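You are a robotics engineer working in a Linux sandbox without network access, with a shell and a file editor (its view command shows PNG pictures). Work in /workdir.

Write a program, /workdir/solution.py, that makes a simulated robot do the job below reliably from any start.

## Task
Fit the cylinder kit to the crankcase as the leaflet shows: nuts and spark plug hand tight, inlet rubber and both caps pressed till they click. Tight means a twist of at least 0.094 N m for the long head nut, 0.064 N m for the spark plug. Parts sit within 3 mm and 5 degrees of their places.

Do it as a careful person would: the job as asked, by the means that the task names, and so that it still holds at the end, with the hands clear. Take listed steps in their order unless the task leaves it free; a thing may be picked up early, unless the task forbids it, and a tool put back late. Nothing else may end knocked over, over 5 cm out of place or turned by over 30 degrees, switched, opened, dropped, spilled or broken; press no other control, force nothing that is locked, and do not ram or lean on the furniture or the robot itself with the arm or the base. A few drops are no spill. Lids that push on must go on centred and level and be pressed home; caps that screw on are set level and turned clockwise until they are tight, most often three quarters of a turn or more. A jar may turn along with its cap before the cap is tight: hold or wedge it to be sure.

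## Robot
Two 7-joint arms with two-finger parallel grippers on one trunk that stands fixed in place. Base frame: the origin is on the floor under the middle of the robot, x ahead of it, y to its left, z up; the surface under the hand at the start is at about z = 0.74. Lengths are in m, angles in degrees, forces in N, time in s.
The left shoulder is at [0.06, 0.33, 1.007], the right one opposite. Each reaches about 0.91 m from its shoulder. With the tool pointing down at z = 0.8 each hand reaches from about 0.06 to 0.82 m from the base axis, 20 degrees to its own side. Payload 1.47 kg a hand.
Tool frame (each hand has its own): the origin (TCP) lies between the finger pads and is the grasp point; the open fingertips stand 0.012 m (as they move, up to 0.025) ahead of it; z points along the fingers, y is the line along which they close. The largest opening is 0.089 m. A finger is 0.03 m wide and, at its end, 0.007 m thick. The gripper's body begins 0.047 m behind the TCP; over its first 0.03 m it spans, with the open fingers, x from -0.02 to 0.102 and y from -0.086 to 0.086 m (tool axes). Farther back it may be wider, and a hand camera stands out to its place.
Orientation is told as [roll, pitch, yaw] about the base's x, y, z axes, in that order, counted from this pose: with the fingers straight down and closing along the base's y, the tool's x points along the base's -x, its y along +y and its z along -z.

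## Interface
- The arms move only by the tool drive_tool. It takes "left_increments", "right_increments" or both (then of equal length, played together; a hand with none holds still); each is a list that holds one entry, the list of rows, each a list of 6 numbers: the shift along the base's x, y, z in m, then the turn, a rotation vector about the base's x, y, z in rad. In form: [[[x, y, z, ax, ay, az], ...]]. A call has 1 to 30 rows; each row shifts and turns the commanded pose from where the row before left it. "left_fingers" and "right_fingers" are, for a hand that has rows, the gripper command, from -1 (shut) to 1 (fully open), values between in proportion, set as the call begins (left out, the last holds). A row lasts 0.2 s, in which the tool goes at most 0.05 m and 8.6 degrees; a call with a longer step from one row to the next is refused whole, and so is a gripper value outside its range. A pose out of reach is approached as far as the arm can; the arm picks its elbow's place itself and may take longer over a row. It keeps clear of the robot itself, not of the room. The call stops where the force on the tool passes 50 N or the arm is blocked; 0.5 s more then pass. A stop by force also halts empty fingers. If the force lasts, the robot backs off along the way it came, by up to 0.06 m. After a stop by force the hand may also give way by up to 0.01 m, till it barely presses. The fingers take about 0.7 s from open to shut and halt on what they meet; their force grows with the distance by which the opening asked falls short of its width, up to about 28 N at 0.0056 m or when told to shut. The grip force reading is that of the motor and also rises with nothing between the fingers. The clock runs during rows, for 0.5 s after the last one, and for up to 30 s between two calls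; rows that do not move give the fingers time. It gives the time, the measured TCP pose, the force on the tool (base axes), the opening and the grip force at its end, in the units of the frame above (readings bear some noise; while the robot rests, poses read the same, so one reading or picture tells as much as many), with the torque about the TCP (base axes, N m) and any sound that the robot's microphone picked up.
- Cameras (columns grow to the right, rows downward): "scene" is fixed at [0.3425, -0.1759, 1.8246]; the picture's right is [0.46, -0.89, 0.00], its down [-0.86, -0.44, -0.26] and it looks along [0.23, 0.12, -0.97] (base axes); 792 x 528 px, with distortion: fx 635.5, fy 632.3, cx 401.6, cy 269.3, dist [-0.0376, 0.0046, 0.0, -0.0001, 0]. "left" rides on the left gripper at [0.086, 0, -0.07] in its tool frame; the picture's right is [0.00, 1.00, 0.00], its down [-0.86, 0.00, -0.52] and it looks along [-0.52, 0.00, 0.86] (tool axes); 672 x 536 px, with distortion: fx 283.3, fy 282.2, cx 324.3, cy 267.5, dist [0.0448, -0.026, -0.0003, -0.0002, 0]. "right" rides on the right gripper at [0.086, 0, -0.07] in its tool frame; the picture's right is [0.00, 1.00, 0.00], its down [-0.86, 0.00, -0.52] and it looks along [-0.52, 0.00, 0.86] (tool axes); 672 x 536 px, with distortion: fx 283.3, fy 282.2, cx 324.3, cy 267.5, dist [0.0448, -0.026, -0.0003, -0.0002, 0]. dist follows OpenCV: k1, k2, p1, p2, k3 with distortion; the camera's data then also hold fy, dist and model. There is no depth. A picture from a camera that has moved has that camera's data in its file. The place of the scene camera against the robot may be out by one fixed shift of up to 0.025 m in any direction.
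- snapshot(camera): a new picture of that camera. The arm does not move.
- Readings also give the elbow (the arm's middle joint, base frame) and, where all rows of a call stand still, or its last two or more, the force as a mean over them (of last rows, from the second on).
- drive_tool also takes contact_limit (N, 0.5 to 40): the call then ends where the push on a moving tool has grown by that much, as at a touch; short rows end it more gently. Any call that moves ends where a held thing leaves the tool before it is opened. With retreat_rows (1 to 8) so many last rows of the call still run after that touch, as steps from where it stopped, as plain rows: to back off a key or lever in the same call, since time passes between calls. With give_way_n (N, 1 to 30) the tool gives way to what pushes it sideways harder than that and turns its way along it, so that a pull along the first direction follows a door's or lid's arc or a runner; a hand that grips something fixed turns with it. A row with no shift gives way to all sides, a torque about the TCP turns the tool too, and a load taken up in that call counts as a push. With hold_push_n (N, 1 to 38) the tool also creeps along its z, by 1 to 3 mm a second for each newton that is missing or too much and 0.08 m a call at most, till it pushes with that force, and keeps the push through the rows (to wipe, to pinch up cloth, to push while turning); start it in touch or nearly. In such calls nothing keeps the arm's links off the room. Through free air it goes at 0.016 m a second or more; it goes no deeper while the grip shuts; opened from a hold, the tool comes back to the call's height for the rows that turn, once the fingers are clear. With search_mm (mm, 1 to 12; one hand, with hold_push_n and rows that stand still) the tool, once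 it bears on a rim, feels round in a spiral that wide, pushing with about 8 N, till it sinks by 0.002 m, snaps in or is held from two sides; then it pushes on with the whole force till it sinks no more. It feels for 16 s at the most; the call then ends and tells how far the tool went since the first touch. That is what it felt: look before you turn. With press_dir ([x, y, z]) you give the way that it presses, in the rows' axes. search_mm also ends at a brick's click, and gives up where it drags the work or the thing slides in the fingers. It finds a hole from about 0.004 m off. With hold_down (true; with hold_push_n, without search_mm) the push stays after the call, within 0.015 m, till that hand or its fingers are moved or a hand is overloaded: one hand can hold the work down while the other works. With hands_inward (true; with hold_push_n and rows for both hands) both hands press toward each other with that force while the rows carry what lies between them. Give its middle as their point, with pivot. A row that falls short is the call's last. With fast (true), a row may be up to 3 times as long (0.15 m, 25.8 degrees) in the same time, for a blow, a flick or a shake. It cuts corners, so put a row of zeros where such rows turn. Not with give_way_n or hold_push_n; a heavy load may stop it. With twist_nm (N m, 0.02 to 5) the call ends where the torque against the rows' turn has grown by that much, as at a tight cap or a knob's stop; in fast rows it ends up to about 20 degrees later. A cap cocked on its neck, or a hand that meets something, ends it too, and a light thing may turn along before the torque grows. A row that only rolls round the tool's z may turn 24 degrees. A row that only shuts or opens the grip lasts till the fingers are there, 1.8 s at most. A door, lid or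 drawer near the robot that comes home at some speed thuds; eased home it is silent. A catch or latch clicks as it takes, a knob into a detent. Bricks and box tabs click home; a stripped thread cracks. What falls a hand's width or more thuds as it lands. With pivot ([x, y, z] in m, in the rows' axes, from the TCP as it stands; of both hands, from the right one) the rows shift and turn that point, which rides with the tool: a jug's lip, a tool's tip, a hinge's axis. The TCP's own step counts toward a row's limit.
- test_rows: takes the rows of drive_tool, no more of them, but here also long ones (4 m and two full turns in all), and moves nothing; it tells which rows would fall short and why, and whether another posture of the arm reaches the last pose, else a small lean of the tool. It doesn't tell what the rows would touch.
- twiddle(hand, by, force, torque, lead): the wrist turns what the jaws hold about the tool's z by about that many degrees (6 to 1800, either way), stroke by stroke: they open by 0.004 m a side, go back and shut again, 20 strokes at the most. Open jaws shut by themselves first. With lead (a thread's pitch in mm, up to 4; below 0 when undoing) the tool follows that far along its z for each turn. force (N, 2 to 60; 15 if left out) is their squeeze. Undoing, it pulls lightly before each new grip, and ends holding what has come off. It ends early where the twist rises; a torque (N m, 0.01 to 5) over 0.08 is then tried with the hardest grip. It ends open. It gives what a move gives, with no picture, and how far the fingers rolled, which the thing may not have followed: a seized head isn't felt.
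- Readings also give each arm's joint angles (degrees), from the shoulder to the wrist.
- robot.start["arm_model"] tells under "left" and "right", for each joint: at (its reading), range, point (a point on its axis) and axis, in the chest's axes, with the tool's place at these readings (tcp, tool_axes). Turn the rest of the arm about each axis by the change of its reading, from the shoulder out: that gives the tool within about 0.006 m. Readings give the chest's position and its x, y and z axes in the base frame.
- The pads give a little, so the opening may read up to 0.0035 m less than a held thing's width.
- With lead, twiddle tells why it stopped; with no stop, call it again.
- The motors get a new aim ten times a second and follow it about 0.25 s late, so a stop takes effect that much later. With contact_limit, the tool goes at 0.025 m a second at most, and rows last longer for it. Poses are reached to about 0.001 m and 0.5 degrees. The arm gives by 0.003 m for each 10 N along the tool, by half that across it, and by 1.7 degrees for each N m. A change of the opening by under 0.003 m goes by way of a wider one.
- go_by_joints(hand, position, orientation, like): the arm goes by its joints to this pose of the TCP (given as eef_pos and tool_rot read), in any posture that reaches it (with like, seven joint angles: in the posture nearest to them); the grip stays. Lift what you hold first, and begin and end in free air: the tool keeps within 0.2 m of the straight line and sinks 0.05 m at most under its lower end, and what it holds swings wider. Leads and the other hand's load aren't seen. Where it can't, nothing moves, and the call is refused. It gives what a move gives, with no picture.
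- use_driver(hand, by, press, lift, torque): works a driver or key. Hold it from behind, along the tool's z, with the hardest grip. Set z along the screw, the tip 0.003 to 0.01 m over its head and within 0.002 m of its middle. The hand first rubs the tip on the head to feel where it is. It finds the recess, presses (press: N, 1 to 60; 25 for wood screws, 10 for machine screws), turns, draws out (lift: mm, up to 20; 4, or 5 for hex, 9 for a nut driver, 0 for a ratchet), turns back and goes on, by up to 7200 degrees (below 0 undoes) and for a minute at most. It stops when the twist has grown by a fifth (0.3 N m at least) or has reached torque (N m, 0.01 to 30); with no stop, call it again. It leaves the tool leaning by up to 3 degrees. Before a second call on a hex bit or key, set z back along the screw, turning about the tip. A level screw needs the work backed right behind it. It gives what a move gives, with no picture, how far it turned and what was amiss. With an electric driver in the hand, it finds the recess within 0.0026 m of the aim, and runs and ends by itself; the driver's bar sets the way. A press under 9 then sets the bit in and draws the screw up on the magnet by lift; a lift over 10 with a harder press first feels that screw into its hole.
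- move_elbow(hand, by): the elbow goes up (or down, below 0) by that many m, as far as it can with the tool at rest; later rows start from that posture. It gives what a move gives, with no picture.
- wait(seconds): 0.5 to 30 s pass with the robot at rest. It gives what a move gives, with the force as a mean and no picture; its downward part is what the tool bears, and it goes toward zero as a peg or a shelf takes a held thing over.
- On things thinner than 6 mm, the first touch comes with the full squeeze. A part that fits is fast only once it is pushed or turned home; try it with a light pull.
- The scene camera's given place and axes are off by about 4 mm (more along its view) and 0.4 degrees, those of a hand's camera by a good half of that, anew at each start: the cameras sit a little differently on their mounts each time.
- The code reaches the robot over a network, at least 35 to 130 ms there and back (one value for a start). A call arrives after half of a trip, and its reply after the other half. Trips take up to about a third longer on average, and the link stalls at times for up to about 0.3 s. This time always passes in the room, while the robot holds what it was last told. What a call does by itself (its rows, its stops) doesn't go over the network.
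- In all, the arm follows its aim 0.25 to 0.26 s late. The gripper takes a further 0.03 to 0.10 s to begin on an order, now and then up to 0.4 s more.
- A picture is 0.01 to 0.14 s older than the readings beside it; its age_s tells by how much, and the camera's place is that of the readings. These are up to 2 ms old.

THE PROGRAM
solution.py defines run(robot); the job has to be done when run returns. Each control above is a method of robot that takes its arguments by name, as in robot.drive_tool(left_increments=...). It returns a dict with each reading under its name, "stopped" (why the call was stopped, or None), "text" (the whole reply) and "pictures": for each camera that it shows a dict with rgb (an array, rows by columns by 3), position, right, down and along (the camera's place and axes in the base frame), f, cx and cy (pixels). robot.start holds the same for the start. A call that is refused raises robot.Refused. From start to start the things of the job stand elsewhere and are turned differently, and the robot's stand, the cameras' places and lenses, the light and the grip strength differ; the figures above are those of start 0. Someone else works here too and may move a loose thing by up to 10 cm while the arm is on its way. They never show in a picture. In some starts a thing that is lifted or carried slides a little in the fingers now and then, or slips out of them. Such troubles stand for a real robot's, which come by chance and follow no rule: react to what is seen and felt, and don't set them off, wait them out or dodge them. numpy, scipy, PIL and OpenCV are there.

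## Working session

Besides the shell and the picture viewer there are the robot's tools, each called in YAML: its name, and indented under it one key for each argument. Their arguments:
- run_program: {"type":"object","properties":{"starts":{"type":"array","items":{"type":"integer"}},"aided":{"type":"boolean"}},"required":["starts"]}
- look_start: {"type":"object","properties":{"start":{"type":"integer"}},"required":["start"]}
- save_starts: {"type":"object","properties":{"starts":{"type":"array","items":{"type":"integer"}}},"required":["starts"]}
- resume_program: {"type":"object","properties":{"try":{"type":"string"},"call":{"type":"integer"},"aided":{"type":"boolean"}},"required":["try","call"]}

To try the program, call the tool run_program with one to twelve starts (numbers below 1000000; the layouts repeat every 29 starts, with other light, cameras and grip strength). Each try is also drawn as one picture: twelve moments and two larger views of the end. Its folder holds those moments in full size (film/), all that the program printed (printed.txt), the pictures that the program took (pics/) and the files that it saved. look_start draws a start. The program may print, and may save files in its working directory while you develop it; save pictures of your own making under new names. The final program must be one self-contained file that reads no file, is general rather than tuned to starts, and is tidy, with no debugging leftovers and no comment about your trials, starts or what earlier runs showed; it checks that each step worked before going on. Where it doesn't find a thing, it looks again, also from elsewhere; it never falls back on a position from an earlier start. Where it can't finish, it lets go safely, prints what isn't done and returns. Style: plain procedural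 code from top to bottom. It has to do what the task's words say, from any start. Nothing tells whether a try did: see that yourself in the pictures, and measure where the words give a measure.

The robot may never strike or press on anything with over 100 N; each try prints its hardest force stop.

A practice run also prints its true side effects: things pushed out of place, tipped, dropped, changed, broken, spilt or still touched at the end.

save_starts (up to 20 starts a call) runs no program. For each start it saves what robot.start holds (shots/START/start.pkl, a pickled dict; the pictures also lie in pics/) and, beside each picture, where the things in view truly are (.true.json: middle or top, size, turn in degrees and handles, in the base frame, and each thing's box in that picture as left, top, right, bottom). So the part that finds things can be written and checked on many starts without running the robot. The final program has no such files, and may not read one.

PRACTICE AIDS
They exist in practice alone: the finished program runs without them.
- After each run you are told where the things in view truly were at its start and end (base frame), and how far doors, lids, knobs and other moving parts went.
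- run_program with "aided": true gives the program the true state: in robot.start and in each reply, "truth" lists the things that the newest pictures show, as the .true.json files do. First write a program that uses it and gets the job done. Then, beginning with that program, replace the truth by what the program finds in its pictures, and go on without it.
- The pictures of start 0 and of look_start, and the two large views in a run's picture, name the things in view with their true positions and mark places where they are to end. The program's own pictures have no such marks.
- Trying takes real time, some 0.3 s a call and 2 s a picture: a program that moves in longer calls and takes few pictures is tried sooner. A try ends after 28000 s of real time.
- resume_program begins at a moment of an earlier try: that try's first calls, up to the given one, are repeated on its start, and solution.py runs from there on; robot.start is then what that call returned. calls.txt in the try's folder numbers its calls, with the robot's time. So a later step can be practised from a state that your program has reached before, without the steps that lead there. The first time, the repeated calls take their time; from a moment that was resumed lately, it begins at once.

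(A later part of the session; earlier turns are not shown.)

```bash
cd /workdir && cat src/f_room.py src/g_survey.py src/h_plan.py
```

```text
# ---------------------------------------------------------------- room to move

CORNER, FLOOR_SIZE = np.array([0.0, -0.95]), (1200, 1800)      # the relief: heights on cells of 1 mm


def cells(points):
    index = ((points[..., :2] - CORNER) / MM + 0.5).astype(int)
    return index[..., 0].clip(0, FLOOR_SIZE[0] - 1), index[..., 1].clip(0, FLOOR_SIZE[1] - 1)


def patches(item):
    """For each hull of the thing, the cells that it covers and its top on them."""
    if item.relief is None:
        item.relief = []
        for planes, corners in zip(item.body.hulls, item.body.corners):
            i, j = cells(corners)
            window = np.s_[i.min():i.max() + 1, j.min():j.max() + 1]
            x, y = np.ogrid[window]
            top, bottom = corners[:, 2].max(), corners[:, 2].min()
            for nx, ny, nz, d in planes:
                level = (d - nx * (CORNER[0] + x * MM) - ny * (CORNER[1] + y * MM)) / (nz if abs(nz) > 1e-6 else 1e-6)
                top, bottom = (np.minimum(top, level), bottom) if nz >= -1e-6 else (top, np.maximum(bottom, level))
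            item.relief.append((window, np.where(top >= bottom, top, 0).astype(np.float32)))
    return item.relief


def relief(*skip):
    """The height of all that stands on and round the table."""
    heights = np.full(FLOOR_SIZE, TABLE, np.float32)
    if WORLD.table:
        wall, basket = cells(np.array([[0, WORLD.table.right + 0.015], [0, WORLD.table.left + 0.04]]))[1]
        heights[:, :wall], heights[:, basket:] = 3, TABLE + 0.11
    for item in everything():
        if not any(item is other for other in skip):
            for window, top in patches(item):
                np.maximum(heights[window], top, out=heights[window])
    return heights


def widened(heights, by):
    shape = cv2.MORPH_ELLIPSE if by < 8 else cv2.MORPH_RECT
    return cv2.dilate(heights, cv2.getStructuringElement(shape, (2 * by + 1,) * 2))


def headroom(heights, T, points):
    """By how much the points, carried by each of the poses T, stay above the heights."""
    world = points @ np.swapaxes(T[..., :3, :3], -1, -2) + T[..., None, :3, 3]
    return (world[..., 2] - heights[cells(world)]).min(-1)


def skin(boxes, pace):
    """Points on the faces of the boxes."""
    points = []
    for low, high in boxes:
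        grid = np.stack(np.meshgrid(*[np.linspace(a, b, int((b - a) / pace) + 2) for a, b in zip(low, high)]), -1)
        points.append(grid[((grid == low) | (grid == high)).any(-1)])
    return np.vstack(points)


def hand_points(hand, width):
    """A rough skin of the hand and of what it holds."""
    points, load = skin(gripper_boxes(width), 0.025), LOAD[hand]
    return np.vstack([points, carry(load.T, np.vstack(load.item.shape.corners))]) if load else points


def strain(hand, T):
    """0 for poses that the arm takes with ease, 1 at the limit of its reach or of a joint."""
    joints, stretch, _, wrist = posture(hand, T)
    near = np.linalg.norm((wrist - SHOULDER[hand])[..., :2], axis=-1)
    return np.max([(stretch - 0.605) / 0.03, (0.2 - near) / 0.07, (np.abs(joints[..., 6]) - 125) / 30,
                   (np.abs(joints[..., 4]) - 70) / 45, (25 - joints[..., 5]) / 17, (joints[..., 5] - 125) / 25,
                   0 * stretch], 0)


def bearings(hand, T):
    """A pose of the tool as seen from the shoulder: distance, azimuth, height, lean (two parts) and yaw."""
    offset = T[:3, 3] - SHOULDER[hand]
    axes = turn(Z, -heading(offset)) @ T[:3, :3]
    lean = unit(np.cross(-Z, axes[:, 2])) * angle(-Z, axes[:, 2])
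    yaw = heading(-(Rotation.from_rotvec(-lean, degrees=True).as_matrix() @ axes)[:, 0]) % 360
    return np.array([np.hypot(*offset[:2]), heading(offset), T[2, 3], lean[0], lean[1], yaw])


def from_bearings(hand, b):
    about_z = lambda degrees: Rotation.from_rotvec(degrees[:, None] * Z, degrees=True)
    lean = Rotation.from_rotvec(np.c_[b[:, 3:5], 0 * b[:, 0]], degrees=True)
    T = np.tile(np.eye(4), (len(b), 1, 1))
    T[:, :3, :3] = (about_z(b[:, 1]) * lean * about_z(b[:, 5])).as_matrix() @ DOWN
    T[:, :3, 3] = np.c_[about_z(b[:, 1]).apply(X)[:, :2] * b[:, :1] + SHOULDER[hand][:2], b[:, 2]]
    return T


def between(a, b):
    """Bearings from a to b, a row of the drive apart."""
    step = b - a
    length = np.linalg.norm([step[0], np.radians(step[1]) * max(a[0], b[0]), step[2]])
    swing = np.linalg.norm([step[3], step[4], step[1] + step[5]])
    return np.linspace(a, b, int(max(length / 0.04, swing / 7.5)) + 2)


def route(hand, *stops):
    """Poses through the stops (bearings), leaning outward wherever the arm would else be too short."""
    path = np.vstack([stops[:1]] + [between(a, b)[1:] for a, b in zip(stops, stops[1:]) if np.abs(a - b).max() > 1e-6])
    for _ in range(25):
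        short = posture(hand, from_bearings(hand, path))[1] > 0.637
        if short.any():
            path[short, 4] -= 1.5
    return from_bearings(hand, path)


def follow(hand, poses, width=None):
    rows = [row for a, b in zip([tool(hand), *poses], poses) for row in steps_between(a, b, 0.047)]
    return not drive(hand, rows + STILL, width)


def travel(hand, goal, width=None):
    """Takes the hand up as far as needed, across, and down to the goal. A wide swing is made joint by joint
    and nearly upright, which keeps the elbow from wandering."""
    start, end = bearings(hand, tool(hand)), bearings(hand, goal)
    swing = np.abs(end - start)[[1, 5]].sum() > 50
    tops = np.array([start, start, end, end])
    if swing:
        tops[1:3, 3:5] *= 20 / np.maximum(np.linalg.norm(tops[1:3, 3:5], axis=1, keepdims=True), 20)
    heights, points = widened(relief(), 30 if swing else 15), hand_points(hand, max(opening(hand), width or 0))
    heights[heights > 2] = TABLE
    across = route(hand, *tops)
    lack = (0.03 if swing else 0.015) - headroom(heights, across, points)
    tops[:, 2] = np.maximum(tops[:, 2], (across[:, 2, 3] + lack)[lack > 0].max(initial=0))
    if swing:
        up, down = route(hand, start, *tops[:2])[1:], route(hand, *tops[2:], end)
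        there = ((not len(up) or follow(hand, up)) and (jump(hand, down[0]) or follow(hand, route(hand, *tops[1:3])))
                 and follow(hand, [*down[1:-1], goal], width))
    else:
        there = follow(hand, [*route(hand, start, *tops, end)[1:-1], goal], width)
    if not there or not arrived(hand, goal):
        raise Trouble(f'the {hand} hand did not get where it should')


def arrived(hand, goal):
    miss = difference(goal, tool(hand))
    return np.linalg.norm(miss[:3]) < 12 * MM and np.linalg.norm(miss[3:]) < np.radians(4)


def parking(hand):
    side = 1 if hand == 'left' else -1
    return pose([0.33, side * 0.37, 1.12], turn(Z, side * 90) @ DOWN)


def looking(point, yaw, elevation, distance):
    """The pose of the tool from which its camera looks at the point, clear of the fingers."""
    axes = turn(Z, yaw) @ turn(Y, elevation - 68) @ DOWN
    sight = turn(Z, yaw) @ turn(Y, elevation) @ X
    return pose(point - distance * sight - axes @ CAMERA_MOUNT[:3, 3], axes)


def viewpoints(hand, point, elevation, distance, skip=None):
    """The poses round the point from which the hand can see it; from farther off if there are none so near."""
    heights, points, screens = widened(relief(), 20), hand_points(hand, WIDE), screens_for(point, skip)
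    for farther in (0, 0.04, 0.09, 0.15):
        poses = np.array([looking(point, yaw, elevation, distance + farther) for yaw in range(0, 360, 15)])
        poses = poses[(headroom(heights, poses, points) > 0.01) & (strain(hand, poses) < 0.9)]
        found = [T for T in poses if not hidden(point[None], carry(T, CAMERA_MOUNT[:3, 3]), screens)[0]]
        if found:
            break
    return found


def look_from(hand, T):
    travel(hand, T, WIDE)
    return prepare(photograph(hand))
# ---------------------------------------------------------------- looking round

CRANKCASE_SEEN = {}                                            # the crankcase's pose as each hand measures it


def use(hand):
    """Makes room for that hand."""
    other = 'left' if hand == 'right' else 'right'
    if not arrived(other, parking(other)):
        travel(other, parking(other))


def take_stand():
    """Brings both arms into the posture in which they work."""
    for hand in SHOULDER:
        glide(hand, shifted(tool(hand), max(1.12 - tool(hand)[2, 3], 0) * Z), width=WIDE)
        if not jump(hand, parking(hand)):
            travel(hand, parking(hand))


def overview(shift=(0, 0), swing=0):
    """Pictures of the whole table, four by each hand."""
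    views = []
    for hand, side in (('left', 1), ('right', -1)):
        use(hand)
        for x, y, yaw in ((0.40, 0.36, 70), (0.40, 0.08, 45), (0.64, 0.12, 170), (0.64, 0.36, 180)):
            eye = np.array([x + shift[0], side * (y + shift[1]), 1.09])
            axes = turn(Z, side * (yaw + swing)) @ turn(Y, 15) @ DOWN
            views.append(look_from(hand, pose(eye - axes @ CAMERA_MOUNT[:3, 3], axes)))
    return views


def calibrate(hand, views):
    """Measures how the hand's camera sits on its mount: on the crankcase or, if that is far off, on the hand's board."""
    use(hand)
    target = WORLD.fixtures['crankcase']
    if bearings(hand, target.T)[0] > 0.66:
        target = WORLD.fixtures.get(hand + ' board', target)
    point, views = carry(target.T, [0.01, 0, 0.02]), [v for v in views if v.hand == hand]
    for share, elevation in ((0.02, 50), (0.35, 70), (0.65, 45), (0.98, 60)):
        poses = sorted(viewpoints(hand, point, elevation, 0.2, target), key=lambda T: posture(hand, T)[0][6])
        if poses:
            views.append(look_from(hand, poses[int(share * len(poses))]))
    fit(target.shape, target.T, views, (5, 5, 1, 0.2, 0.2, 3), (8, 6, 4, 3, 2, 1.5, 1, 1, 1), calibrate=True)
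    found = fit(CRANKCASE, WORLD.fixtures['crankcase'].T, views, (5, 5, 1, 0.2, 0.2, 3), (6, 4, 3, 2, 1.5, 1, 1))
    CRANKCASE_SEEN[hand] = found.T
    WORLD.fixtures['crankcase'] = thing('crankcase', CRANKCASE, found.T, found.score)
    return views
# ---------------------------------------------------------------- choosing hand and hold

SPARE = 8 * MM                                                 # how much wider than a part the fingers are opened


def reliefs(*skip):
    heights = relief(*skip)
    return [widened(heights, by) for by in (1, 5, 12)]


@lru_cache(None)
def hand_skin(width):
    """Fine points on the fingers, both open and holding, and coarser ones on the rest of the hand."""
    shut, wide = gripper_boxes(width + 2 * MM), gripper_boxes(min(width + SPARE, WIDE))
    return skin([*shut[:2], *wide[:4]], 3 * MM), skin(wide[4:], 9 * MM)


def room(maps, tools, width):
    """For poses of the tool: by how much the hand clears everything, and a cost for passing close by."""
    fingers, rest = hand_skin(width)
    clear = np.minimum(headroom(maps[0], tools, fingers), headroom(maps[1], tools, rest) - 2 * MM)
    raised = moved(tools, np.maximum(-clear, 0)[:, None] * Z)
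    return clear, 0.6 * (headroom(maps[1], raised, fingers) < -MM) + 0.6 * (headroom(maps[2], raised, rest) < 5 * MM)


def moved(tools, by):
    """The poses, each shifted by its own vector or all by the same."""
    tools = tools.copy()
    tools[:, :3, 3] += by
    return tools


def arm_cost(hand, *tools):
    """What the poses ask of the arm; infinite where it cannot take them all."""
    worst = np.max([strain(hand, T) for T in tools], 0)
    return np.where(worst < 1, worst ** 2 + angle(tools[0][:, :3, 2], -Z) / 100, np.inf)


def spun(T, period):
    return np.array([T @ pose(axes=turn(Z, a)) for a in range(0, 360, period)])


def approach(kind, hold):
    """From how far back the fingers come to the part."""
    nearest = carry(inverse(hold.tool), np.vstack(kind.shape.corners))[:, 2].min()
    return min(fingertip(hold.width) - nearest + 12 * MM, 0.06)


def cheapest(costs, poses):
    return Record(cost=costs.min(), T=poses[costs.argmin()])


def ways_at(kind, poses, maps, wanted=None):
    """For each hand and hold, the best of those poses of the part for taking it up or setting it down."""
    ways = {}
    for hand, (i, hold) in product(SHOULDER, enumerate(kind.holds)):
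        if wanted is None or (hand, i) in wanted:
            tools = poses @ hold.tool
            before = [moved(tools, -share * approach(kind, hold) * tools[:, :3, 2]) for share in (0.5, 1)]
            costs = arm_cost(hand, tools, before[1], moved(tools, 0.025 * Z)) + hold.cost
            fair = np.flatnonzero(np.isfinite(costs) & (np.abs(tools[:, 2, 1]) < 0.45))
            if len(fair):
                (clear, close), *others = (room(maps, T[fair], hold.width) for T in (tools, *before))
                clear = np.min([clear] + [c for c, _ in others], 0)
                costs = np.where(clear > 0.1 * MM, costs[fair] + close + np.maximum(2 - clear / MM, 0), np.inf)
                if np.isfinite(costs.min()):
                    ways[hand, i] = cheapest(costs, poses[fair])
    return ways


def ways_in(step):
    """For each hand and hold, the best way to put the part in, and how far above its seat it has to be let go."""
    kind, maps, ways = KINDS[step.name], reliefs(), {}
    spins = spun(step.seat, ROUND if step.thread else kind.symmetry)
    for hand, (i, hold) in product(SHOULDER, enumerate(kind.holds)):
        tools = WORLD.fixtures['crankcase'].T @ spins @ hold.tool
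        costs = arm_cost(hand, tools, moved(tools, (step.entry + 3 * MM) * Z))
        if step.thread:
            costs += np.abs(posture(hand, tools)[0][:, 6]) / 150 if hold.straight else np.inf
        fair = np.flatnonzero(np.isfinite(costs))
        if len(fair):
            clear, close = room(maps, tools[fair], hold.width)
            rise = np.maximum(MM - clear, 0)
            costs = np.where(rise <= step.drop, costs[fair] + close + rise / 0.05 + (rise > step.entry - MM), np.inf)
            if np.isfinite(costs.min()):
                ways[hand, i] = cheapest(costs, spins[fair])
                ways[hand, i].rise = rise[costs.argmin()]
    return ways


def best_pair(first, second):
    """The hand and hold with which a part is best taken in the first way and left in the second."""
    plans = [Record(hand=key[0], hold=key[1], take=first[key], leave=second[key],
                    cost=first[key].cost + second[key].cost) for key in first if key in second]
    return min(plans, key=lambda plan: plan.cost, default=None)


def free_spots(kind, heights, most=7):
    """Places on the table or a board with room all round, the nearest to the crankcase first."""
    heights, table = heights[::4, ::4], WORLD.table
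    spots = np.dstack([*(CORNER[:, None, None] + np.indices(heights.shape) * 4 * MM), heights])
    inside = on_table(spots) & (spots[..., 0] > table.front + 0.02) & (spots[..., 1] < table.left - 0.02)
    space = 4 * MM * np.max([cv2.distanceTransform(np.uint8(inside & (np.abs(heights - level) < 1.5 * MM)), cv2.DIST_L2, 5)
                             for level in (TABLE, BOARD)], 0) - 0.7 * kind.size
    reach = np.max([np.linalg.norm(spots[..., :2] - SHOULDER[hand][:2], axis=-1) for hand in SHOULDER], 0)
    far = np.linalg.norm(spots[..., :2] - WORLD.fixtures['crankcase'].T[:2, 3], axis=-1)
    answer = (1 + 12 * np.minimum(space, 0.05) - 3 * np.maximum(reach - 0.66, 0) - far / 2) * (space > 8 * MM)
    return [spots[cell] for cell in peaks(answer, 0.06, most, 0)]


def ways_down(item, spot, maps, wanted):
    """The ways to set the part down on the spot, upright if it stands safely."""
    kind = KINDS[item.name]
    rests = kind.rests[:1] if kind.stands else kind.rests[1:]
    poses = [resting(kind.shape, turn(Z, yaw) @ rest @ turn(Z, flip), spot) for rest in rests
             for flip in ((0,) if kind.stands else (0, 180)) for yaw in range(0, 360, 15)]
    return ways_at(kind, np.array(poses), maps, wanted)


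def plan_for(item, ways, barred=()):
    """How to take the part next: straight to its place if that can be done well, else by way of a free spot."""
    kind, maps = KINDS[item.name], reliefs(item)
    takes = {key: way for key, way in ways_at(kind, spun(item.T, kind.symmetry), maps).items()}
    for key in barred:
        if key in takes:
            takes[key].cost += 1
    plans = [best_pair(takes, ways)]
    if plans[0]:
        plans[0].direct = True
    if takes and (not plans[0] or plans[0].cost > 4):
        for spot in free_spots(kind, relief(item)):
            plan = best_pair(takes, ways_down(item, spot, maps, takes))
            if plan:
                onward = best_pair(ways_at(kind, spun(plan.leave.T, kind.symmetry), maps, ways), ways)
                plan.direct, plan.cost = False, plan.cost + 2 + (onward.cost if onward else 20)
                plans.append(plan)
    return min(filter(None, plans), key=lambda plan: plan.cost, default=None)
```

```bash
cd /workdir && cat hook.py x7.py p1.py mock.py dev.py f2.py truthlib.py xlib.py
```

```text
# ---- development hooks (not part of the solution)
import pickle, time, re
np.set_printoptions(precision=2,suppress=True,linewidth=200)
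DEV=Record(f=None,n=0,tag='',save=True)
def log(*a):
    if DEV.f is None: DEV.f=open('log.txt','w')
    print('%6.1f'%(ROBOT.now.get('clock',0) if ROBOT.now else 0),*a,file=DEV.f,flush=True)
def show(T): return 'pos %s yaw %.1f tilt %.1f'%(np.round(T[:3,3]*1000,1),heading(T[:3,0]),angle(T[:3,2],Z))
_photograph=photograph
def photograph(hand):
    view=_photograph(hand); DEV.n+=1; view.name='%03d'%DEV.n
    ok,jpg=cv2.imencode('.png',view.rgb.astype(np.uint8))
    pickle.dump(dict(png=jpg,hand=hand,given=view.given,focal=view.focal,centre=view.centre,dist=view.dist,width=opening(hand),mount=MOUNT_ERROR[hand],tag=DEV.tag),open(view.name+'.pkl','wb'))
    return view
_travel=travel
def travel(hand,goal,width=None):
    try: _travel(hand,goal,width)
    finally:
        j,st,el,wr=posture(hand,tool(hand)); e=np.array(ROBOT.now[hand+'_elbow'])-el; m=difference(goal,tool(hand))
        if DEV.tag=='survey' or np.linalg.norm(e)>0.08 or ROBOT.now['stopped'] or not arrived(hand,goal):
            log('  travel',hand,(goal[:3,3]*1000).round(),'miss',m[:3]*1000,np.degrees(m[3:]),'elbow off %.0f'%(np.linalg.norm(e)*1000),np.array(ROBOT.now[hand+'_joint angles']).round(),j.round(),ROBOT.now['stopped'])
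def run(robot):
    ROBOT.link, ROBOT.now = robot, robot.start
    DEV.tag='survey'
    take_stand(); log('stand')
    views=overview(); log('overview')
    WORLD.fixtures['crankcase']=find_crankcase(views); find_surroundings(views)
    log('found',{k:round(v.score,2) for k,v in WORLD.fixtures.items()},WORLD.table)
    for hand in ('right','left'):
        vs=calibrate(hand,views); log(hand,len(vs),show(CRANKCASE_SEEN[hand]),'%.2f'%WORLD.fixtures['crankcase'].score,difference(MOUNT_ERROR[hand],np.eye(4))*np.repeat([1000,57.3],3))
from dev import *
def load(s):
    Wd,M=pickle.load(open(f'w/{s}.pkl','rb')); WORLD.fixtures,WORLD.loose,WORLD.table,WORLD.fitted=Wd.fixtures,Wd.loose,Wd.table,[]
def tilt(T,h): return angle((T@h.tool)[:3,2],-Z)
if __name__=='__main__':
  for s in map(int,sys.argv[1:]):
    load(s); t=time.time(); out=[]
    for st in STEPS:
        ways=ways_in(st); k=KINDS[st.name]; o=st.name.split()[-1][:3]+':'
        for hop in range(3):
            ps=[(plan_for(i,ways),i) for i in WORLD.loose if i.name==st.name]; ps=[x for x in ps if x[0]]
            if not ps: o+='FAIL' if any(i.name==st.name for i in WORLD.loose) else '-'; WORLD.loose=[i for i in WORLD.loose if i is not next((j for j in WORLD.loose if j.name==st.name),None)]; break
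            p,item=min(ps,key=lambda x:x[0].cost); WORLD.loose=[i for i in WORLD.loose if i is not item]; h=k.holds[p.hold]
            o+='%s%.1f'%(p.hand[0].upper(),p.cost)+('/%.0f,%.0f'%(tilt(p.take.T,h),tilt(p.leave.T,h)) if max(tilt(p.take.T,h),tilt(p.leave.T,h))>9 else '')
            if p.direct: o+='^%.0f'%(p.leave.rise*1e3) if p.leave.rise>0 else ''; break
            WORLD.loose.append(thing(item.name,item.shape,p.leave.T)); o+='>'
        WORLD.fitted.append(thing(st.name,k.shape,WORLD.fixtures['crankcase'].T@st.seat)); out.append(o)
    print(s,'%.0fs'%(time.time()-t),' '.join(out),flush=True)
from dev import *
class Mock:
    class Refused(Exception): pass
    def __init__(s):
        s.T={'left':pose([.41,.2,1.03],DOWN),'right':pose([.36,-.15,1.1],DOWN)}; s.w={'left':.089,'right':.089}; s.t=0; s.start=s.read(); s.trace=[]
    def read(s,**k):
        d={'stopped':None,'text':'','clock':s.t}
        for h,T in s.T.items():
            j,st,el,wr=posture(h,T)
            d.update({h+'_eef_pos':T[:3,3].copy(),h+'_tool_rot':Rotation.from_matrix(T[:3,:3]@DOWN).as_euler('xyz',degrees=True),h+'_width':s.w[h],h+'_wrist_force':np.zeros(3),h+'_elbow':el,h+'_joint angles':j})
        d.update(k); return d
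    def drive_tool(s,**a):
        for h in s.T:
            if h+'_increments' in a:
                rows=a[h+'_increments'][0]; assert 1<=len(rows)<=30
                if h+'_fingers' in a: s.w[h]=(a[h+'_fingers']+1)*.0445
                for r in rows:
                    r=np.array(r); assert np.linalg.norm(r[:3])<=.05 and np.degrees(np.linalg.norm(r[3:]))<=8.6,r
                    s.T[h]=nudged(s.T[h],r); s.t+=.2; s.trace.append((h,s.T[h],s.w[h]))
        s.t+=.6; return s.read()
    def go_by_joints(s,hand,position,orientation,like):
        s.T[hand]=pose(position,Rotation.from_euler('xyz',orientation,degrees=True).as_matrix()@DOWN); s.t+=3; return s.read()
if __name__=='__main__':
    import dev
    dev.photograph=lambda h: Record(hand=h); dev.prepare=lambda v:v; dev.fit=lambda sh,T,*a,**k: Record(T=T,score=1)
    for n in range(29):
        W,M=pickle.load(open(f'w/{n}.pkl','rb')); WORLD.fixtures={}; WORLD.table=None; WORLD.loose=[]
        m=Mock(); ROBOT.link,ROBOT.now=m,m.start; take_stand(); m.trace=[]; t=time.time(); vs=overview(); t0=m.t
        WORLD.fixtures,WORLD.table=W.fixtures,W.table
        k=[len(calibrate(h,vs)) for h in ('right','left')]
        P=[posture(h,T) for h,T,w in m.trace]; J=np.array([p[0] for p in P])
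        print(n,k,'t %.0f %.0f cpu %.1f'%(t0,m.t,time.time()-t),'stretch %.3f'%max(p[1] for p in P),'j5 %.0f j6 %.0f..%.0f j7 %.0f'%(abs(J[:,4]).max(),J[:,5].min(),J[:,5].max(),abs(J[:,6]).max()))
# development helpers: exec the src pieces into this namespace
import glob,pickle,os,time,sys
for _f in sorted(glob.glob('/workdir/src/[a-y]_*.py')): exec(compile(open(_f).read(),_f,'exec'))
SHAPES={k:v.shape for k,v in KINDS.items()}
np.set_printoptions(precision=4,suppress=True,linewidth=200)
def V(f,hand=None):
    pic,r=pickle.load(open(f,'rb')); h=hand or r.get('hand') or ('left' if 'sl' in f else 'right')
    v=make_view(pic,h); v.r=r; v.pic_given=v.given; v.given=pose(r[h+'_eef_pos'],Rotation.from_euler('xyz',r[h+'_tool_rot'],degrees=True).as_matrix()@np.diag([-1,1,-1.]))@CAMERA_MOUNT; v.name=f.split('/')[-1][:-4]
    v.gripper=gripper_shape(v.given@inverse(CAMERA_MOUNT),r[h+'_width'])
    return v
def save(n,rgb): cv2.imwrite(f'/workdir/v/{n}.png',np.ascontiguousarray(rgb[...,::-1]))
def grid(ims,n):
    ims=ims+[ims[0]*0]*(-len(ims)%n); return np.vstack([np.hstack(ims[i:i+n]) for i in range(0,len(ims),n)])
def overlay(v,items,c,size,out=400,screens=(),gain=1.0,flip=True,label=''):
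    c=np.array(c,float); u,w=project(v,c); half=size/2*v.focal[0]/carry(inverse(camera(v)),c)[2]; z=out/2/half
    A=np.float32([[-z,0,z*(u+half)],[0,-z,z*(w+half)]])
    im=cv2.warpAffine(np.clip(255*(v.rgb/255)**(1/gain),0,255).astype(np.uint8),A,(out,out),flags=cv2.INTER_CUBIC)
    for sh,T in items:
        e=sh.edges[visible_edges(sh,T,v,screens,most=3000)]
        if not len(e): continue
        _,_,off,m=match_edges(v,e,T,1.0)
        uv=project(v,carry(T,e[:,:3]))@A[:,:2].T+A[:,2]
        for p,k in zip(uv,m): cv2.circle(im,tuple(np.round(p*4).astype(int)),3,(0,255,255) if k>0.4 else (255,0,255),-1,cv2.LINE_AA,2)
    cv2.putText(im,getattr(v,'name','')+label,(5,15),0,0.5,(255,255,0),1); return im
def measure(build,par,free,T,views,slack,spreads=(3,2,2,1.5,1.5,1,1,1,1),calibrate=False,screens=(),prior=3.0):
    """joint fit of pose, named sizes and (optionally) mount errors"""
    par=dict(par); p0=dict(par); start=T; hands=sorted({v.hand for v in views}) if calibrate else []
    n=6+len(free)+6*len(hands)
    sig=np.r_[np.array(slack)*np.repeat([MM,np.radians(1)],3),[prior]*len(free),([3*MM]*3+[np.radians(.4)]*3)*len(hands)]
    for sp in spreads:
        sh=build(Record(**par)); D=[(build(Record(**{**par,k:par[k]+1e-5})).edges[:,:3]-sh.edges[:,:3])/1e-5 for k in free]
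        H=np.diag(sig**-2.); g=-H@np.concatenate([difference(T,start),[par[k]-p0[k] for k in free]]+[difference(MOUNT_ERROR[h],np.eye(4)) for h in hands]); ms=[];os_=[]
        for v in views:
            rows=visible_edges(sh,T,v,screens,most=1500); e=sh.edges[rows]
            if not len(e): continue
            pts,nm,off,m=match_edges(v,e,T,sp); pull=nm*v.focal/pts[:,2:]; pull=np.c_[pull,-dot(pull,pts[:,:2])/pts[:,2]]
            w=pull@camera(v)[:3,:3].T; J=np.zeros((len(e),n)); J[:,:3]=w; J[:,3:6]=np.cross(e[:,:3]@T[:3,:3].T,w)
            for i,d in enumerate(D): J[:,6+i]=dot(d[rows]@T[:3,:3].T,w)
            if hands:
                i=6+len(free)+6*hands.index(v.hand); J[:,i:i+6]=np.c_[-pull,-np.cross(pts,pull)]
            W=J.T*m/(2+sp**2); H+=W@J; g+=W@off; ms.append(m); os_.append(off)
        s=np.linalg.solve(H,g); T=nudged(T,s[:6])
        for i,k in enumerate(free): par[k]+=s[6+i]
        for i,h in enumerate(hands): MOUNT_ERROR[h]=nudged(MOUNT_ERROR[h],s[6+len(free)+6*i:][:6])
    sd=np.sqrt(np.diag(np.linalg.inv(H))); m=np.concatenate(ms); o=np.concatenate(os_)
    print('score %.3f rms %.3f'%(m.mean(),np.sqrt((m*o*o).sum()/m.sum())),show(T),' '.join(f'{k}={par[k]:.2f}'+(f'(±{sd[6+i]:.1f})' if sd[6+i]>0.15 else '') for i,k in enumerate(free)))
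    for h in hands: print(h,'mount',difference(MOUNT_ERROR[h],np.eye(4))*np.repeat([1000,57.3],3))
    return par,T
def show(T): return 'pos %s yaw %.1f tilt %.1f'%(np.round(T[:3,3]*1000,1),heading(T[:3,0]),angle(T[:3,2],Z))
def W(f):
    """view saved by hook.py"""
    d=pickle.load(open(f,'rb')); rgb=cv2.imdecode(d['png'],1)
    v=make_view(dict(rgb=rgb,right=X,down=Y,along=Z,position=0*X,f=d['focal'][0],fy=d['focal'][1],cx=d['centre'][0],cy=d['centre'][1],dist=d['dist']),d['hand'])
    v.given=d['given']; v.tool=v.given@inverse(CAMERA_MOUNT); v.gripper=gripper_shape(v.tool,d['width']); v.name=f.split('/')[-1][:-4]; v.mount=d['mount']; v.tag=d.get('tag'); v.extra=d
    return v
from truthlib import *
import sys
COUNT={'dowel':2,'washer':4,'nut':4}
def setup(s):
    TINTS.update(left=0,right=0); WORLD.fixtures.clear(); WORLD.loose.clear(); MOUNT_ERROR.update(left=np.eye(4),right=np.eye(4))
    if s<29:
        vs=[prepare(v) for v in survey(s)]; c=find_crankcase(vs)
        fit(CRANKCASE,c.T,[v for v in vs if v.hand=='right'],(1,1,.5,.1,.1,1),calibrate=True)
        WORLD.fixtures['crankcase']=c; find_surroundings(vs); return vs
    d=sorted(glob.glob(f'runs/02[0-9]_start{s}'))[-1]; vs=[prepare(W(f)) for f in sorted(glob.glob(d+'/0*.pkl'))[:16]]
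    WORLD.fixtures['crankcase']=find_crankcase(vs[:8]); find_surroundings(vs[:8])
    for h in ('right','left'):
        t=WORLD.fixtures['crankcase']
        if bearings(h,t.T)[0]>0.66: t=WORLD.fixtures[h+' board']
        fit(t.shape,t.T,[v for v in vs if v.hand==h],(5,5,1,.2,.2,3),(8,6,4,3,2,1.5,1,1,1),calibrate=True)
    for k,t in WORLD.fixtures.items(): WORLD.fixtures[k]=fit_fixture(k,t.shape,[t.T],vs)
    return vs
def report(s,rej):
    tr=truth(s%29); out=[]
    for name in KINDS:
        its=[c for c in WORLD.loose if c.name==name]; o=[]
        for c in its:
            ts=[x for x in tr if x.name==name]; f=''
            if ts:
                x=min(ts,key=lambda x:np.linalg.norm(middle(c)-x.centre)); d=np.linalg.norm(middle(c)-x.centre)*1000
                dy=wrap(heading(c.T[:3,0])-heading(x.T[:3,0]),KINDS[name].symmetry); dt=angle(c.T[:3,2],Z)-x.tilt
                if d>(13 if x.tilt>30 or name=='barrel' else 5) and (name!='nut' or len(ts)==4): f+=' D%.0f'%d
                if abs(dt)>5 and d<20: f+=' T%.0f'%dt
                if abs(dy)>5 and KINDS[name].symmetry>60 and x.tilt<30: f+=' Y%.0f'%dy
            o.append('%.0f%s'%(c.score*100,f))
        r=max([c.score for c in rej if c.name==name and not any(overlapping(c,q) for q in WORLD.loose)]+[0])
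        out.append(name.split()[-1][:4]+':'+','.join(o)+('/%.0f'%(r*100) if r>0.17 else '')+(' MISSING' if missing(name) else ''))
    return ' '.join(out)
if __name__=='__main__':
  for s in map(int,sys.argv[1:]):
    vs=setup(s); t=time.time(); rej=[]; find_parts(vs,rej)
    print(s,'%.0fs leaf %.2f'%(time.time()-t,WORLD.fixtures['leaflet'].score),report(s,rej),flush=True)
    pickle.dump((WORLD,MOUNT_ERROR),open(f'w/{s}.pkl','wb'))
from dev import *
from cat import rd
import json
NAMES={'crankcase stand':'crankcase','hollow dowel':'dowel','green base gasket':'base gasket','cylinder barrel':'barrel','copper head gasket':'head gasket','cylinder head':'head','head washer':'washer','reed valve block':'reed block','long head nut':'nut'}
OFF={'crankcase':(28,0,1),'dowel':(0,0,8),'base gasket':(0,0,.75),'barrel':(0,-9.5,27),'head gasket':(0,0,.75),'head':(0,0,13),'washer':(0,0,.8),'reed block':(0,0,-8.5),'nut':(0,0,13.3)}
def truth(s):
    out=[]
    for t in json.load(open(f'/workdir/shots/{s}/pics/000_scene.true.json'))['things']:
        n=NAMES.get(t['name'])
        if n:
            R=turn(Z,t['yaw']); out.append(Record(name=n,T=pose(np.array(t['centre'])-R@np.array(OFF[n])*MM,R),tilt=t['tilt'],centre=np.array(t['centre'])))
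    return out
def survey(s): return [V('/workdir/'+rd(s)+'/'+n+'.pkl') for n in ['sl0','sl1','sr0','sr1','sr2','sr3']]
# ---- experiment helpers (not part of the solution)
import pickle
np.set_printoptions(precision=2,suppress=True,linewidth=200)
def init(robot): ROBOT.link=robot; ROBOT.now=robot.start; ROBOT.f=open('log.txt','w')
def log(*a): print(*a,file=ROBOT.f,flush=True)
def snap(h,name):
    r=ROBOT.link.snapshot(camera=h); d={k:v for k,v in ROBOT.now.items() if k!='pictures'}; d['truth']=r.get('truth'); d['hand']=h
    pickle.dump((r['pictures'][h],d),open(name+'.pkl','wb'))
def st(h,tag):
    T=tool(h); t=ROBOT.now['text']; import re
    extra=[l for l in t.split('\n') if not re.match(r'(left|right)[_ ]|chest|clock',l)]
    log(tag,'tcp',T[:3,3]*1000,'tipz-deck %.1f'%((T[2,3]+T[2,2]*fingertip(opening(h))-DECK)*1000),'w %.1f'%(opening(h)*1000),'F',force(h),'M',np.array(ROBOT.now[h+'_ft_torque']),' | '.join(extra)[:330])
def down(yaw,tilt=0): return turn(Z,yaw)@turn(Y,-tilt)@DOWN
def tipat(p,yaw,w,dx=0,tilt=0):
    R=down(yaw,tilt); return pose(np.array(p)-R@[dx,0,fingertip(w)],R)
def over(h,T,z=1.0):
    a=tool(h)
    if a[2,3]<z-0.005: glide(h,shifted(a,[0,0,z-a[2,3]]))
    a=tool(h); b=shifted(T,[0,0,max(z-T[2,3],0)])
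    ja,jb=posture(h,a)[0][6],posture(h,b)[0][6]
    if abs(ja-jb)>100: 
        if not jump(h,b): log('jump refused')
    glide(h,b)
def settle(h,T,within=0.25*MM):
    for k in range(12):
        e=difference(T,tool(h))
        if np.linalg.norm(e[:2])<within and abs(e[2])<2*within: break
        e[:3]*=0.5; drive(h,[np.r_[0,0,2*MM,0,0,0]+e,np.r_[0,0,-2*MM,0,0,0]]+2*STILL)
    return k
def look_pose(target,dist,elev,az,up=14):
    R=down(az,90-elev-31.16+up); e,a=np.radians(elev),np.radians(az)
    c=np.array(target)-dist*np.array([np.cos(e)*np.cos(a),np.cos(e)*np.sin(a),-np.sin(e)])
    return pose(c-R@CAMERA_MOUNT[:3,3],R)
C=pose([0.4953,0.0241,DECK],turn(Z,-85.1))
def at(x,y,z): return carry(C,np.array([x,y,z])*MM)
def take(h,tag,P,G,wo,wg):
    """P part pose, G tool pose"""
    set_fingers(h,wo); over(h,G); glide(h,shifted(G,[0,0,0.04])); snap(h,tag+'_pre'); glide(h,G,0.01); settle(h,G,0.5*MM); st(h,tag+' at')
    set_fingers(h,wg); st(h,'shut'); rel=inverse(tool(h))@P; log('rel',rel[:3,3]*1000); rel[1,3]=0
    glide(h,shifted(tool(h),[0,0,0.03]),0.01); st(h,'lifted'); snap(h,tag+'_held'); return rel
def lower(h,d,lim=4,row=1.0):
    return drive(h,[np.r_[0,0,-row*MM,0,0,0]]*int(round(d/row)),contact_limit=lim)
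def zof(h,rel): return ((tool(h)@rel)[2,3]-DECK)*1000
def inspect(h,tag,z,az=40,el=45,d=0.2,x=0):
    set_fingers(h,0.089); L=look_pose(at(x,0,z),d,el,az); over(h,L,1.03); glide(h,L); snap(h,tag)
MOUNT_ERROR.update(left=nudged(np.eye(4),np.array([-0.000147, 0.002666, 0.000728, -0.000102, 0.003162, -0.002949])), right=nudged(np.eye(4),np.array([0.002029, -0.001015, 0.004399, 0.003366, -0.001744, 0.001037])))
def tw(h,**k):
    call('twiddle',hand=h,**k); st(h,'twiddle')
```

View /workdir/start0/pics/000_scene.png

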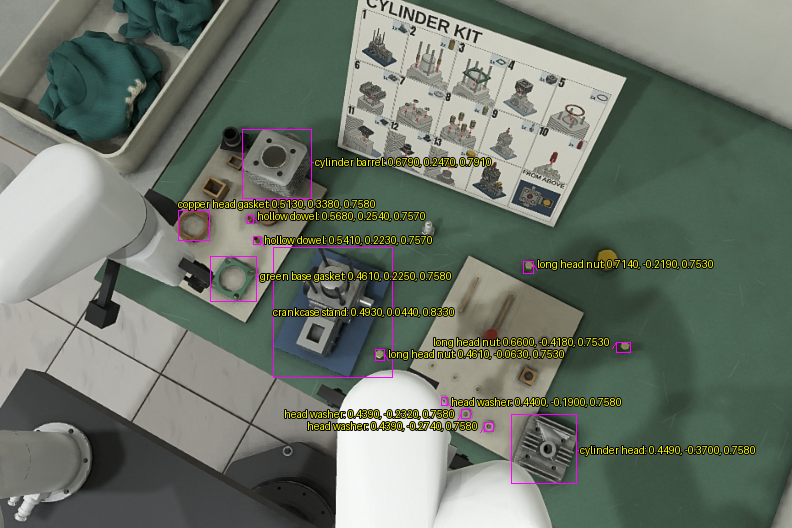

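```bash
cd /workdir && ls runs | tr '\n' ' ' | cut -c1-1500; echo; ls runs/019_start20 runs/018_start20 | tr '\n' ' '; echo; cat x4.py x5.py x6.py; cat runs/017_start20/log.txt | cut -c1-330
```

```text
003_start0 004_start0 004_start1 004_start10 004_start11 004_start2 004_start3 004_start4 004_start5 004_start6 004_start7 004_start8 004_start9 005_start12 005_start13 005_start14 005_start15 005_start16 005_start17 005_start18 005_start19 005_start20 005_start21 005_start22 005_start23 006_start24 006_start25 006_start26 006_start27 006_start28 007_start15 008_start20 009_start10 009_start20 009_start21 009_start6 010_start20 011_start5 012_start20 013_start20 014_start20 015_start20 016_start20 017_start20 018_start20 019_start20 020_start29 020_start34 020_start35 020_start52 021_start31 021_start36 021_start38 021_start39 021_start40 021_start41 021_start45 021_start47 021_start48 021_start50 021_start52 021_start55 

runs/018_start20: calls.txt film.png log.txt plug_above.pkl plug_down.pkl plug_end.pkl plug_held.pkl plug_pre.pkl plug_t0.pkl plug_t1.pkl printed.txt red_above.pkl red_down15.pkl red_down3.pkl red_down8.pkl red_end.pkl red_held.pkl red_pre.pkl reed_above.pkl reed_down.pkl reed_end.pkl reed_held.pkl reed_pre.pkl solution.py  runs/019_start20: calls.txt end0.pkl end1.pkl film.png inletcap0.pkl inletcap1.pkl inletrubber0.pkl inletrubber1.pkl log.txt printed.txt reed_above.pkl reed_down.pkl reed_end.pkl reed_held.pkl reed_pre.pkl rubber_above.pkl rubber_down3.pkl rubber_down8.pkl rubber_end.pkl rubber_held.pkl rubber_pre.pkl solution.py ycap_above.pkl ycap_down15.pkl ycap_down3.pkl ycap_down8.pkl ycap_end.pkl ycap_held.pkl ycap_pre.pkl 
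def tw(h,**k):
    call('twiddle',hand=h,**k); st(h,'twiddle %s'%k); log({a:b for a,b in ROBOT.now.items() if not a.startswith(('left','right','chest','text','pictures','truth'))})
def run(robot):
    init(robot); h='right'
    for k,(p,yaw) in enumerate((([0.3376,0.0383,TABLE],-88),([0.325,-0.214,TABLE],-136))):
        P=pose(p); yaw=yaw+90; yaw=-60+wrap(yaw+60,60)
        rel=take(h,f'n{k}',P,tipat(P[:3,3]+[0,0,0.0145],yaw,0.013),0.026,0.008)
        T=pose(at(*STUDS[k],98),turn(Z,0))@inverse(rel); over(h,T,1.0); glide(h,T,0.01); settle(h,T); snap(h,f'n{k}_above')
        lower(h,14,3,0.5); st(h,'down %.1f'%zof(h,rel)); snap(h,f'n{k}_down')
        if k==1: drive(h,3*STILL,hold_push_n=4,search_mm=2); st(h,'search %.1f'%zof(h,rel))
        for i in range(5):
            tw(h,by=360 if k==0 else 1800,lead=1,force=15,torque=0.15); log('z',zof(h,rel)); snap(h,f'n{k}_t{i}')
            if ROBOT.now['stopped']: break
        glide(h,shifted(tool(h),[0,0,0.04]),0.02); snap(h,f'n{k}_end')
    inspect(h,'end',90,az=-60,el=40,d=0.18)
def run(robot):
    init(robot); h='right'
    set_fingers(h,0.022); T=tipat(at(*STUDS[0],100.6),-60,0.013); over(h,T,1.0); glide(h,T,0.01); settle(h,T)
    tw(h,by=1800,lead=1,force=15,torque=0.15); tw(h,by=90,lead=1,force=15,torque=0.15)
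    glide(h,shifted(tool(h),[0,0,0.04]),0.02)
    P=pose([0.4305,-0.3250,BOARD])
    rel=take(h,'plug',P,tipat(P[:3,3]+[0,0,0.035],-85,0.012),0.026,0.007)
    T=pose(at(0,0,99))@inverse(rel); over(h,T,1.03); glide(h,T,0.01); settle(h,T); snap(h,'plug_above')
    lower(h,14,3,0.5); st(h,'down %.1f'%zof(h,rel)); snap(h,'plug_down')
    for i in range(4):
        tw(h,by=1800,lead=1.25,force=15,torque=0.12); log('z',zof(h,rel)); snap(h,f'plug_t{i}')
        if ROBOT.now['stopped']: break
    glide(h,shifted(tool(h),[0,0,0.045]),0.02); snap(h,'plug_end')
    P=pose([0.653,-0.414,TABLE])
    rel=take(h,'red',P,tipat(P[:3,3]+[0,0,0.012],-85,0.0207),0.034,0.0)
    T=pose(at(0,0,152))@inverse(rel); over(h,T,T[2,3]); glide(h,T,0.01); settle(h,T); snap(h,'red_above')
    for lim in(3,8,15):
        lower(h,40,lim,2); st(h,'down %.1f'%zof(h,rel)); snap(h,f'red_down{lim}')
        if 'click' in ROBOT.now['text']: break
    set_fingers(h,0.034); glide(h,shifted(tool(h),[0,0,0.045]),0.02); snap(h,'red_end')
    glide(h,pose([0.38,-0.25,1.08],down(-60)))
    h='left'
    P=pose([0.5597,0.369,0.7735],turn(Z,-89.6))
    rel=take(h,'reed',P,P@tipat([0.010,0,0.0015],180,0.038),0.052,0.0)
    T=C@pose([0.082,0,0.012])@inverse(rel); over(h,T,1.08); glide(h,T,0.02); settle(h,T); snap(h,'reed_above')
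    lower(h,32,4,2); st(h,'down %.1f'%zof(h,rel)); snap(h,'reed_down')
    set_fingers(h,0.05); glide(h,shifted(tool(h),[0,0,0.06]),0.02); snap(h,'reed_end')
    glide(h,shifted(tool(h),[0,0,1.08-tool(h)[2,3]]))
def locate(h,name,P,azs,slack):
    vs=[]
    set_fingers(h,0.089)
    for i,az in enumerate(azs):
        L=look_pose(P[:3,3]+[0,0,0.01],0.19,60,az); over(h,L,1.0); glide(h,L); vs.append(photograph(h)); snap(h,name.replace(' ','')+str(i))
    T,s=fit(SHAPES[name],P,vs,slack,(6,5,4,3,2,1.5,1,1,1)); log(name,T[:3,3]*1000,heading(T[:3,0]),s); return T
def run(robot):
    init(robot); h='left'
    glide('right',pose([0.33,-0.3,1.1],down(-60))); jump(h,pose([0.35,0.3,1.05],down(60)))
    P=pose([0.5597,0.369,0.7735],turn(Z,-89.6))
    rel=take(h,'reed',P,P@tipat([0.010,0,0.0015],180,0.038),0.052,0.0)
    T=C@pose([0.082,0,0.012])@inverse(rel); over(h,T,1.0); glide(h,T,0.02); settle(h,T); snap(h,'reed_above')
    lower(h,32,4,2); st(h,'down %.1f'%zof(h,rel)); snap(h,'reed_down')
    set_fingers(h,0.05); glide(h,shifted(tool(h),[0,0,0.06]),0.02); snap(h,'reed_end')
    P=locate(h,'inlet rubber',pose([0.660,0.089,TABLE+0.0074],turn(Z,-118)),(20,70),(5,5,2,.1,.1,8))
    rel=take(h,'rubber',P,P@tipat([0.0,0,0.012],180,0.029),0.045,0.0)
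    T=C@pose([0.082,0,0.004])@inverse(rel); over(h,T,1.0); glide(h,T,0.02); settle(h,T); snap(h,'rubber_above')
    for lim in(3,8,15,25):
        lower(h,20,lim,1); st(h,'down %.1f'%zof(h,rel)); snap(h,f'rubber_down{lim}')
        if 'heard' in ROBOT.now['text']: break
    set_fingers(h,0.04); glide(h,shifted(tool(h),[0,0,0.06]),0.02); snap(h,'rubber_end')
    P=locate(h,'inlet cap',pose([0.639,-0.053,TABLE]),(0,30),(5,5,2,.1,.1,.1))
    rel=take(h,'ycap',P,tipat(P[:3,3]+[0,0,0.003],60,0.0346),0.05,0.0)
    T=pose(at(82,0,32),P[:3,:3])@inverse(rel); over(h,T,1.0); glide(h,T,0.02); settle(h,T); snap(h,'ycap_above')
    for lim in(3,8,15,25):
        lower(h,20,lim,1); st(h,'down %.1f'%zof(h,rel)); snap(h,f'ycap_down{lim}')
        if 'heard' in ROBOT.now['text']: break
    set_fingers(h,0.046); glide(h,shifted(tool(h),[0,0,0.06]),0.02); snap(h,'ycap_end')
    inspect(h,'end0',10,az=10,el=35,d=0.17,x=82)
    inspect(h,'end1',10,az=50,el=35,d=0.17,x=82)
n0 at tcp [337.6  38.5 779.1] tipz-deck -77.8 w 25.6 F [-0.5  0.9 -0.6] M [ 0.01 -0.01 -0.01] 
shut tcp [337.6  38.5 779.3] tipz-deck -77.6 w 12.8 F [-0.3  0.1  0.2] M [-0.02  0.    0.01] 
rel [-0.03 -0.11 39.3 ]
lifted tcp [336.4  39.1 809.6] tipz-deck -47.3 w 12.8 F [ 0.4 -0.5  0.2] M [0.03 0.01 0.  ] 
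down 91.3 tcp [520.3   3.  962.6] tipz-deck 105.7 w 12.8 F [-0.8  1.  -0.1] M [ 0.03  0.   -0.01] stopped in row 12 (right hand): the force on the tool changed by as much as was asked; the commanded pose now lies on the row's line, as far along as the tool got
twiddle {'by': 360, 'lead': 1, 'force': 15, 'torque': 0.15} tcp [520.    3.6 961.8] tipz-deck 104.8 w 20.1 F [ 0.3 -0.1  0.2] M [ 0.   -0.02  0.02] fingers rolled: 360.0 | strokes: 3
{'stopped': None, 'clock': 559.1, 'fingers rolled': 360.0, 'strokes': 3}
z 90.50151738998946
twiddle {'by': 360, 'lead': 1, 'force': 15, 'torque': 0.15} tcp [520.3   2.9 961. ] tipz-deck 104.0 w 20.1 F [ 0.2  0.5 -0.5] M [0.02 0.03 0.03] fingers rolled: 360.0 | strokes: 3
{'stopped': None, 'clock': 585.2, 'fingers rolled': 360.0, 'strokes': 3}
z 89.7009161999639
twiddle {'by': 360, 'lead': 1, 'force': 15, 'torque': 0.15} tcp [520.3   3.  959.6] tipz-deck 102.6 w 20.1 F [ 0.  -0.1  0.2] M [0.   0.02 0.  ] fingers rolled: 360.0 | strokes: 3
{'stopped': None, 'clock': 612.5, 'fingers rolled': 360.0, 'strokes': 3}
z 88.30145753542473
twiddle {'by': 360, 'lead': 1, 'force': 15, 'torque': 0.15} tcp [520.    3.4 958.8] tipz-deck 101.8 w 20.1 F [-0.1 -0.4  0.5] M [ 0.04 -0.05  0.01] fingers rolled: 360.0 | strokes: 3
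{'stopped': None, 'clock': 638.9, 'fingers rolled': 360.0, 'strokes': 3}
z 87.50061429074508
twiddle {'by': 360, 'lead': 1, 'force': 15, 'torque': 0.15} tcp [520.    3.5 957.6] tipz-deck 100.6 w 20.1 F [ 0.4 -0.2 -0.7] M [-0.01 -0.03 -0.02] fingers rolled: 360.0 | strokes: 3
{'stopped': None, 'clock': 665.1, 'fingers rolled': 360.0, 'strokes': 3}
z 86.30241520481474
n1 at tcp [ 324.7 -214.   779.5] tipz-deck -77.4 w 25.7 F [ 0.3 -1.   0.3] M [ 0.   -0.01  0.03] 
shut tcp [ 324.7 -214.   779.5] tipz-deck -77.4 w 13.3 F [ 1.1  0.2 -0.5] M [-0.03 -0.01 -0.01] 
rel [-0.41  0.22 39.5 ]
lifted tcp [ 324.6 -213.7  810. ] tipz-deck -46.9 w 13.3 F [0.2 0.3 0.3] M [ 0.   -0.05  0.  ] 
down 91.3 tcp [470.6  45.  962.8] tipz-deck 105.9 w 13.3 F [ 0.   0.8 -0.8] M [-0.02  0.01 -0.01] stopped in row 16 (right hand): the force on the tool changed by as much as was asked; the commanded pose now lies on the row's line, as far along as the tool got
search 91.1 tcp [470.7  45.  962.6] tipz-deck 105.7 w 13.3 F [-0.7  0.7  0.9] M [-0.04  0.06 -0.01] the right tool went since the first touch: [0.0, 0.0, -0.0002] | stopped in row 3 (right hand): it sank and bears again, or is held from two sides; the commanded pose is now the measured one
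twiddle {'by': 1800, 'lead': 1, 'force': 15, 'torque': 0.15} tcp [470.9  45.2 959.5] tipz-deck 102.5 w 19.9 F [-0.8  1.1  0.4] M [-0.01  0.   -0.02] fingers rolled: 1150.0 | strokes: 7
{'stopped': None, 'clock': 763.5, 'fingers rolled': 1150.0, 'strokes': 7}
z 88.01018789394877
twiddle {'by': 1800, 'lead': 1, 'force': 15, 'torque': 0.15} tcp [470.5  44.7 956.2] tipz-deck 99.2 w 19.9 F [-0.5  0.1 -0.3] M [-0.01  0.05  0.01] fingers rolled: 954.0 | strokes: 8 | stopped: the twist at the wrist rose to the torque asked for
{'stopped': 'the twist at the wrist rose to the torque asked for', 'clock': 836.2, 'fingers rolled': 954.0, 'strokes': 8}
z 84.70258893354776
```

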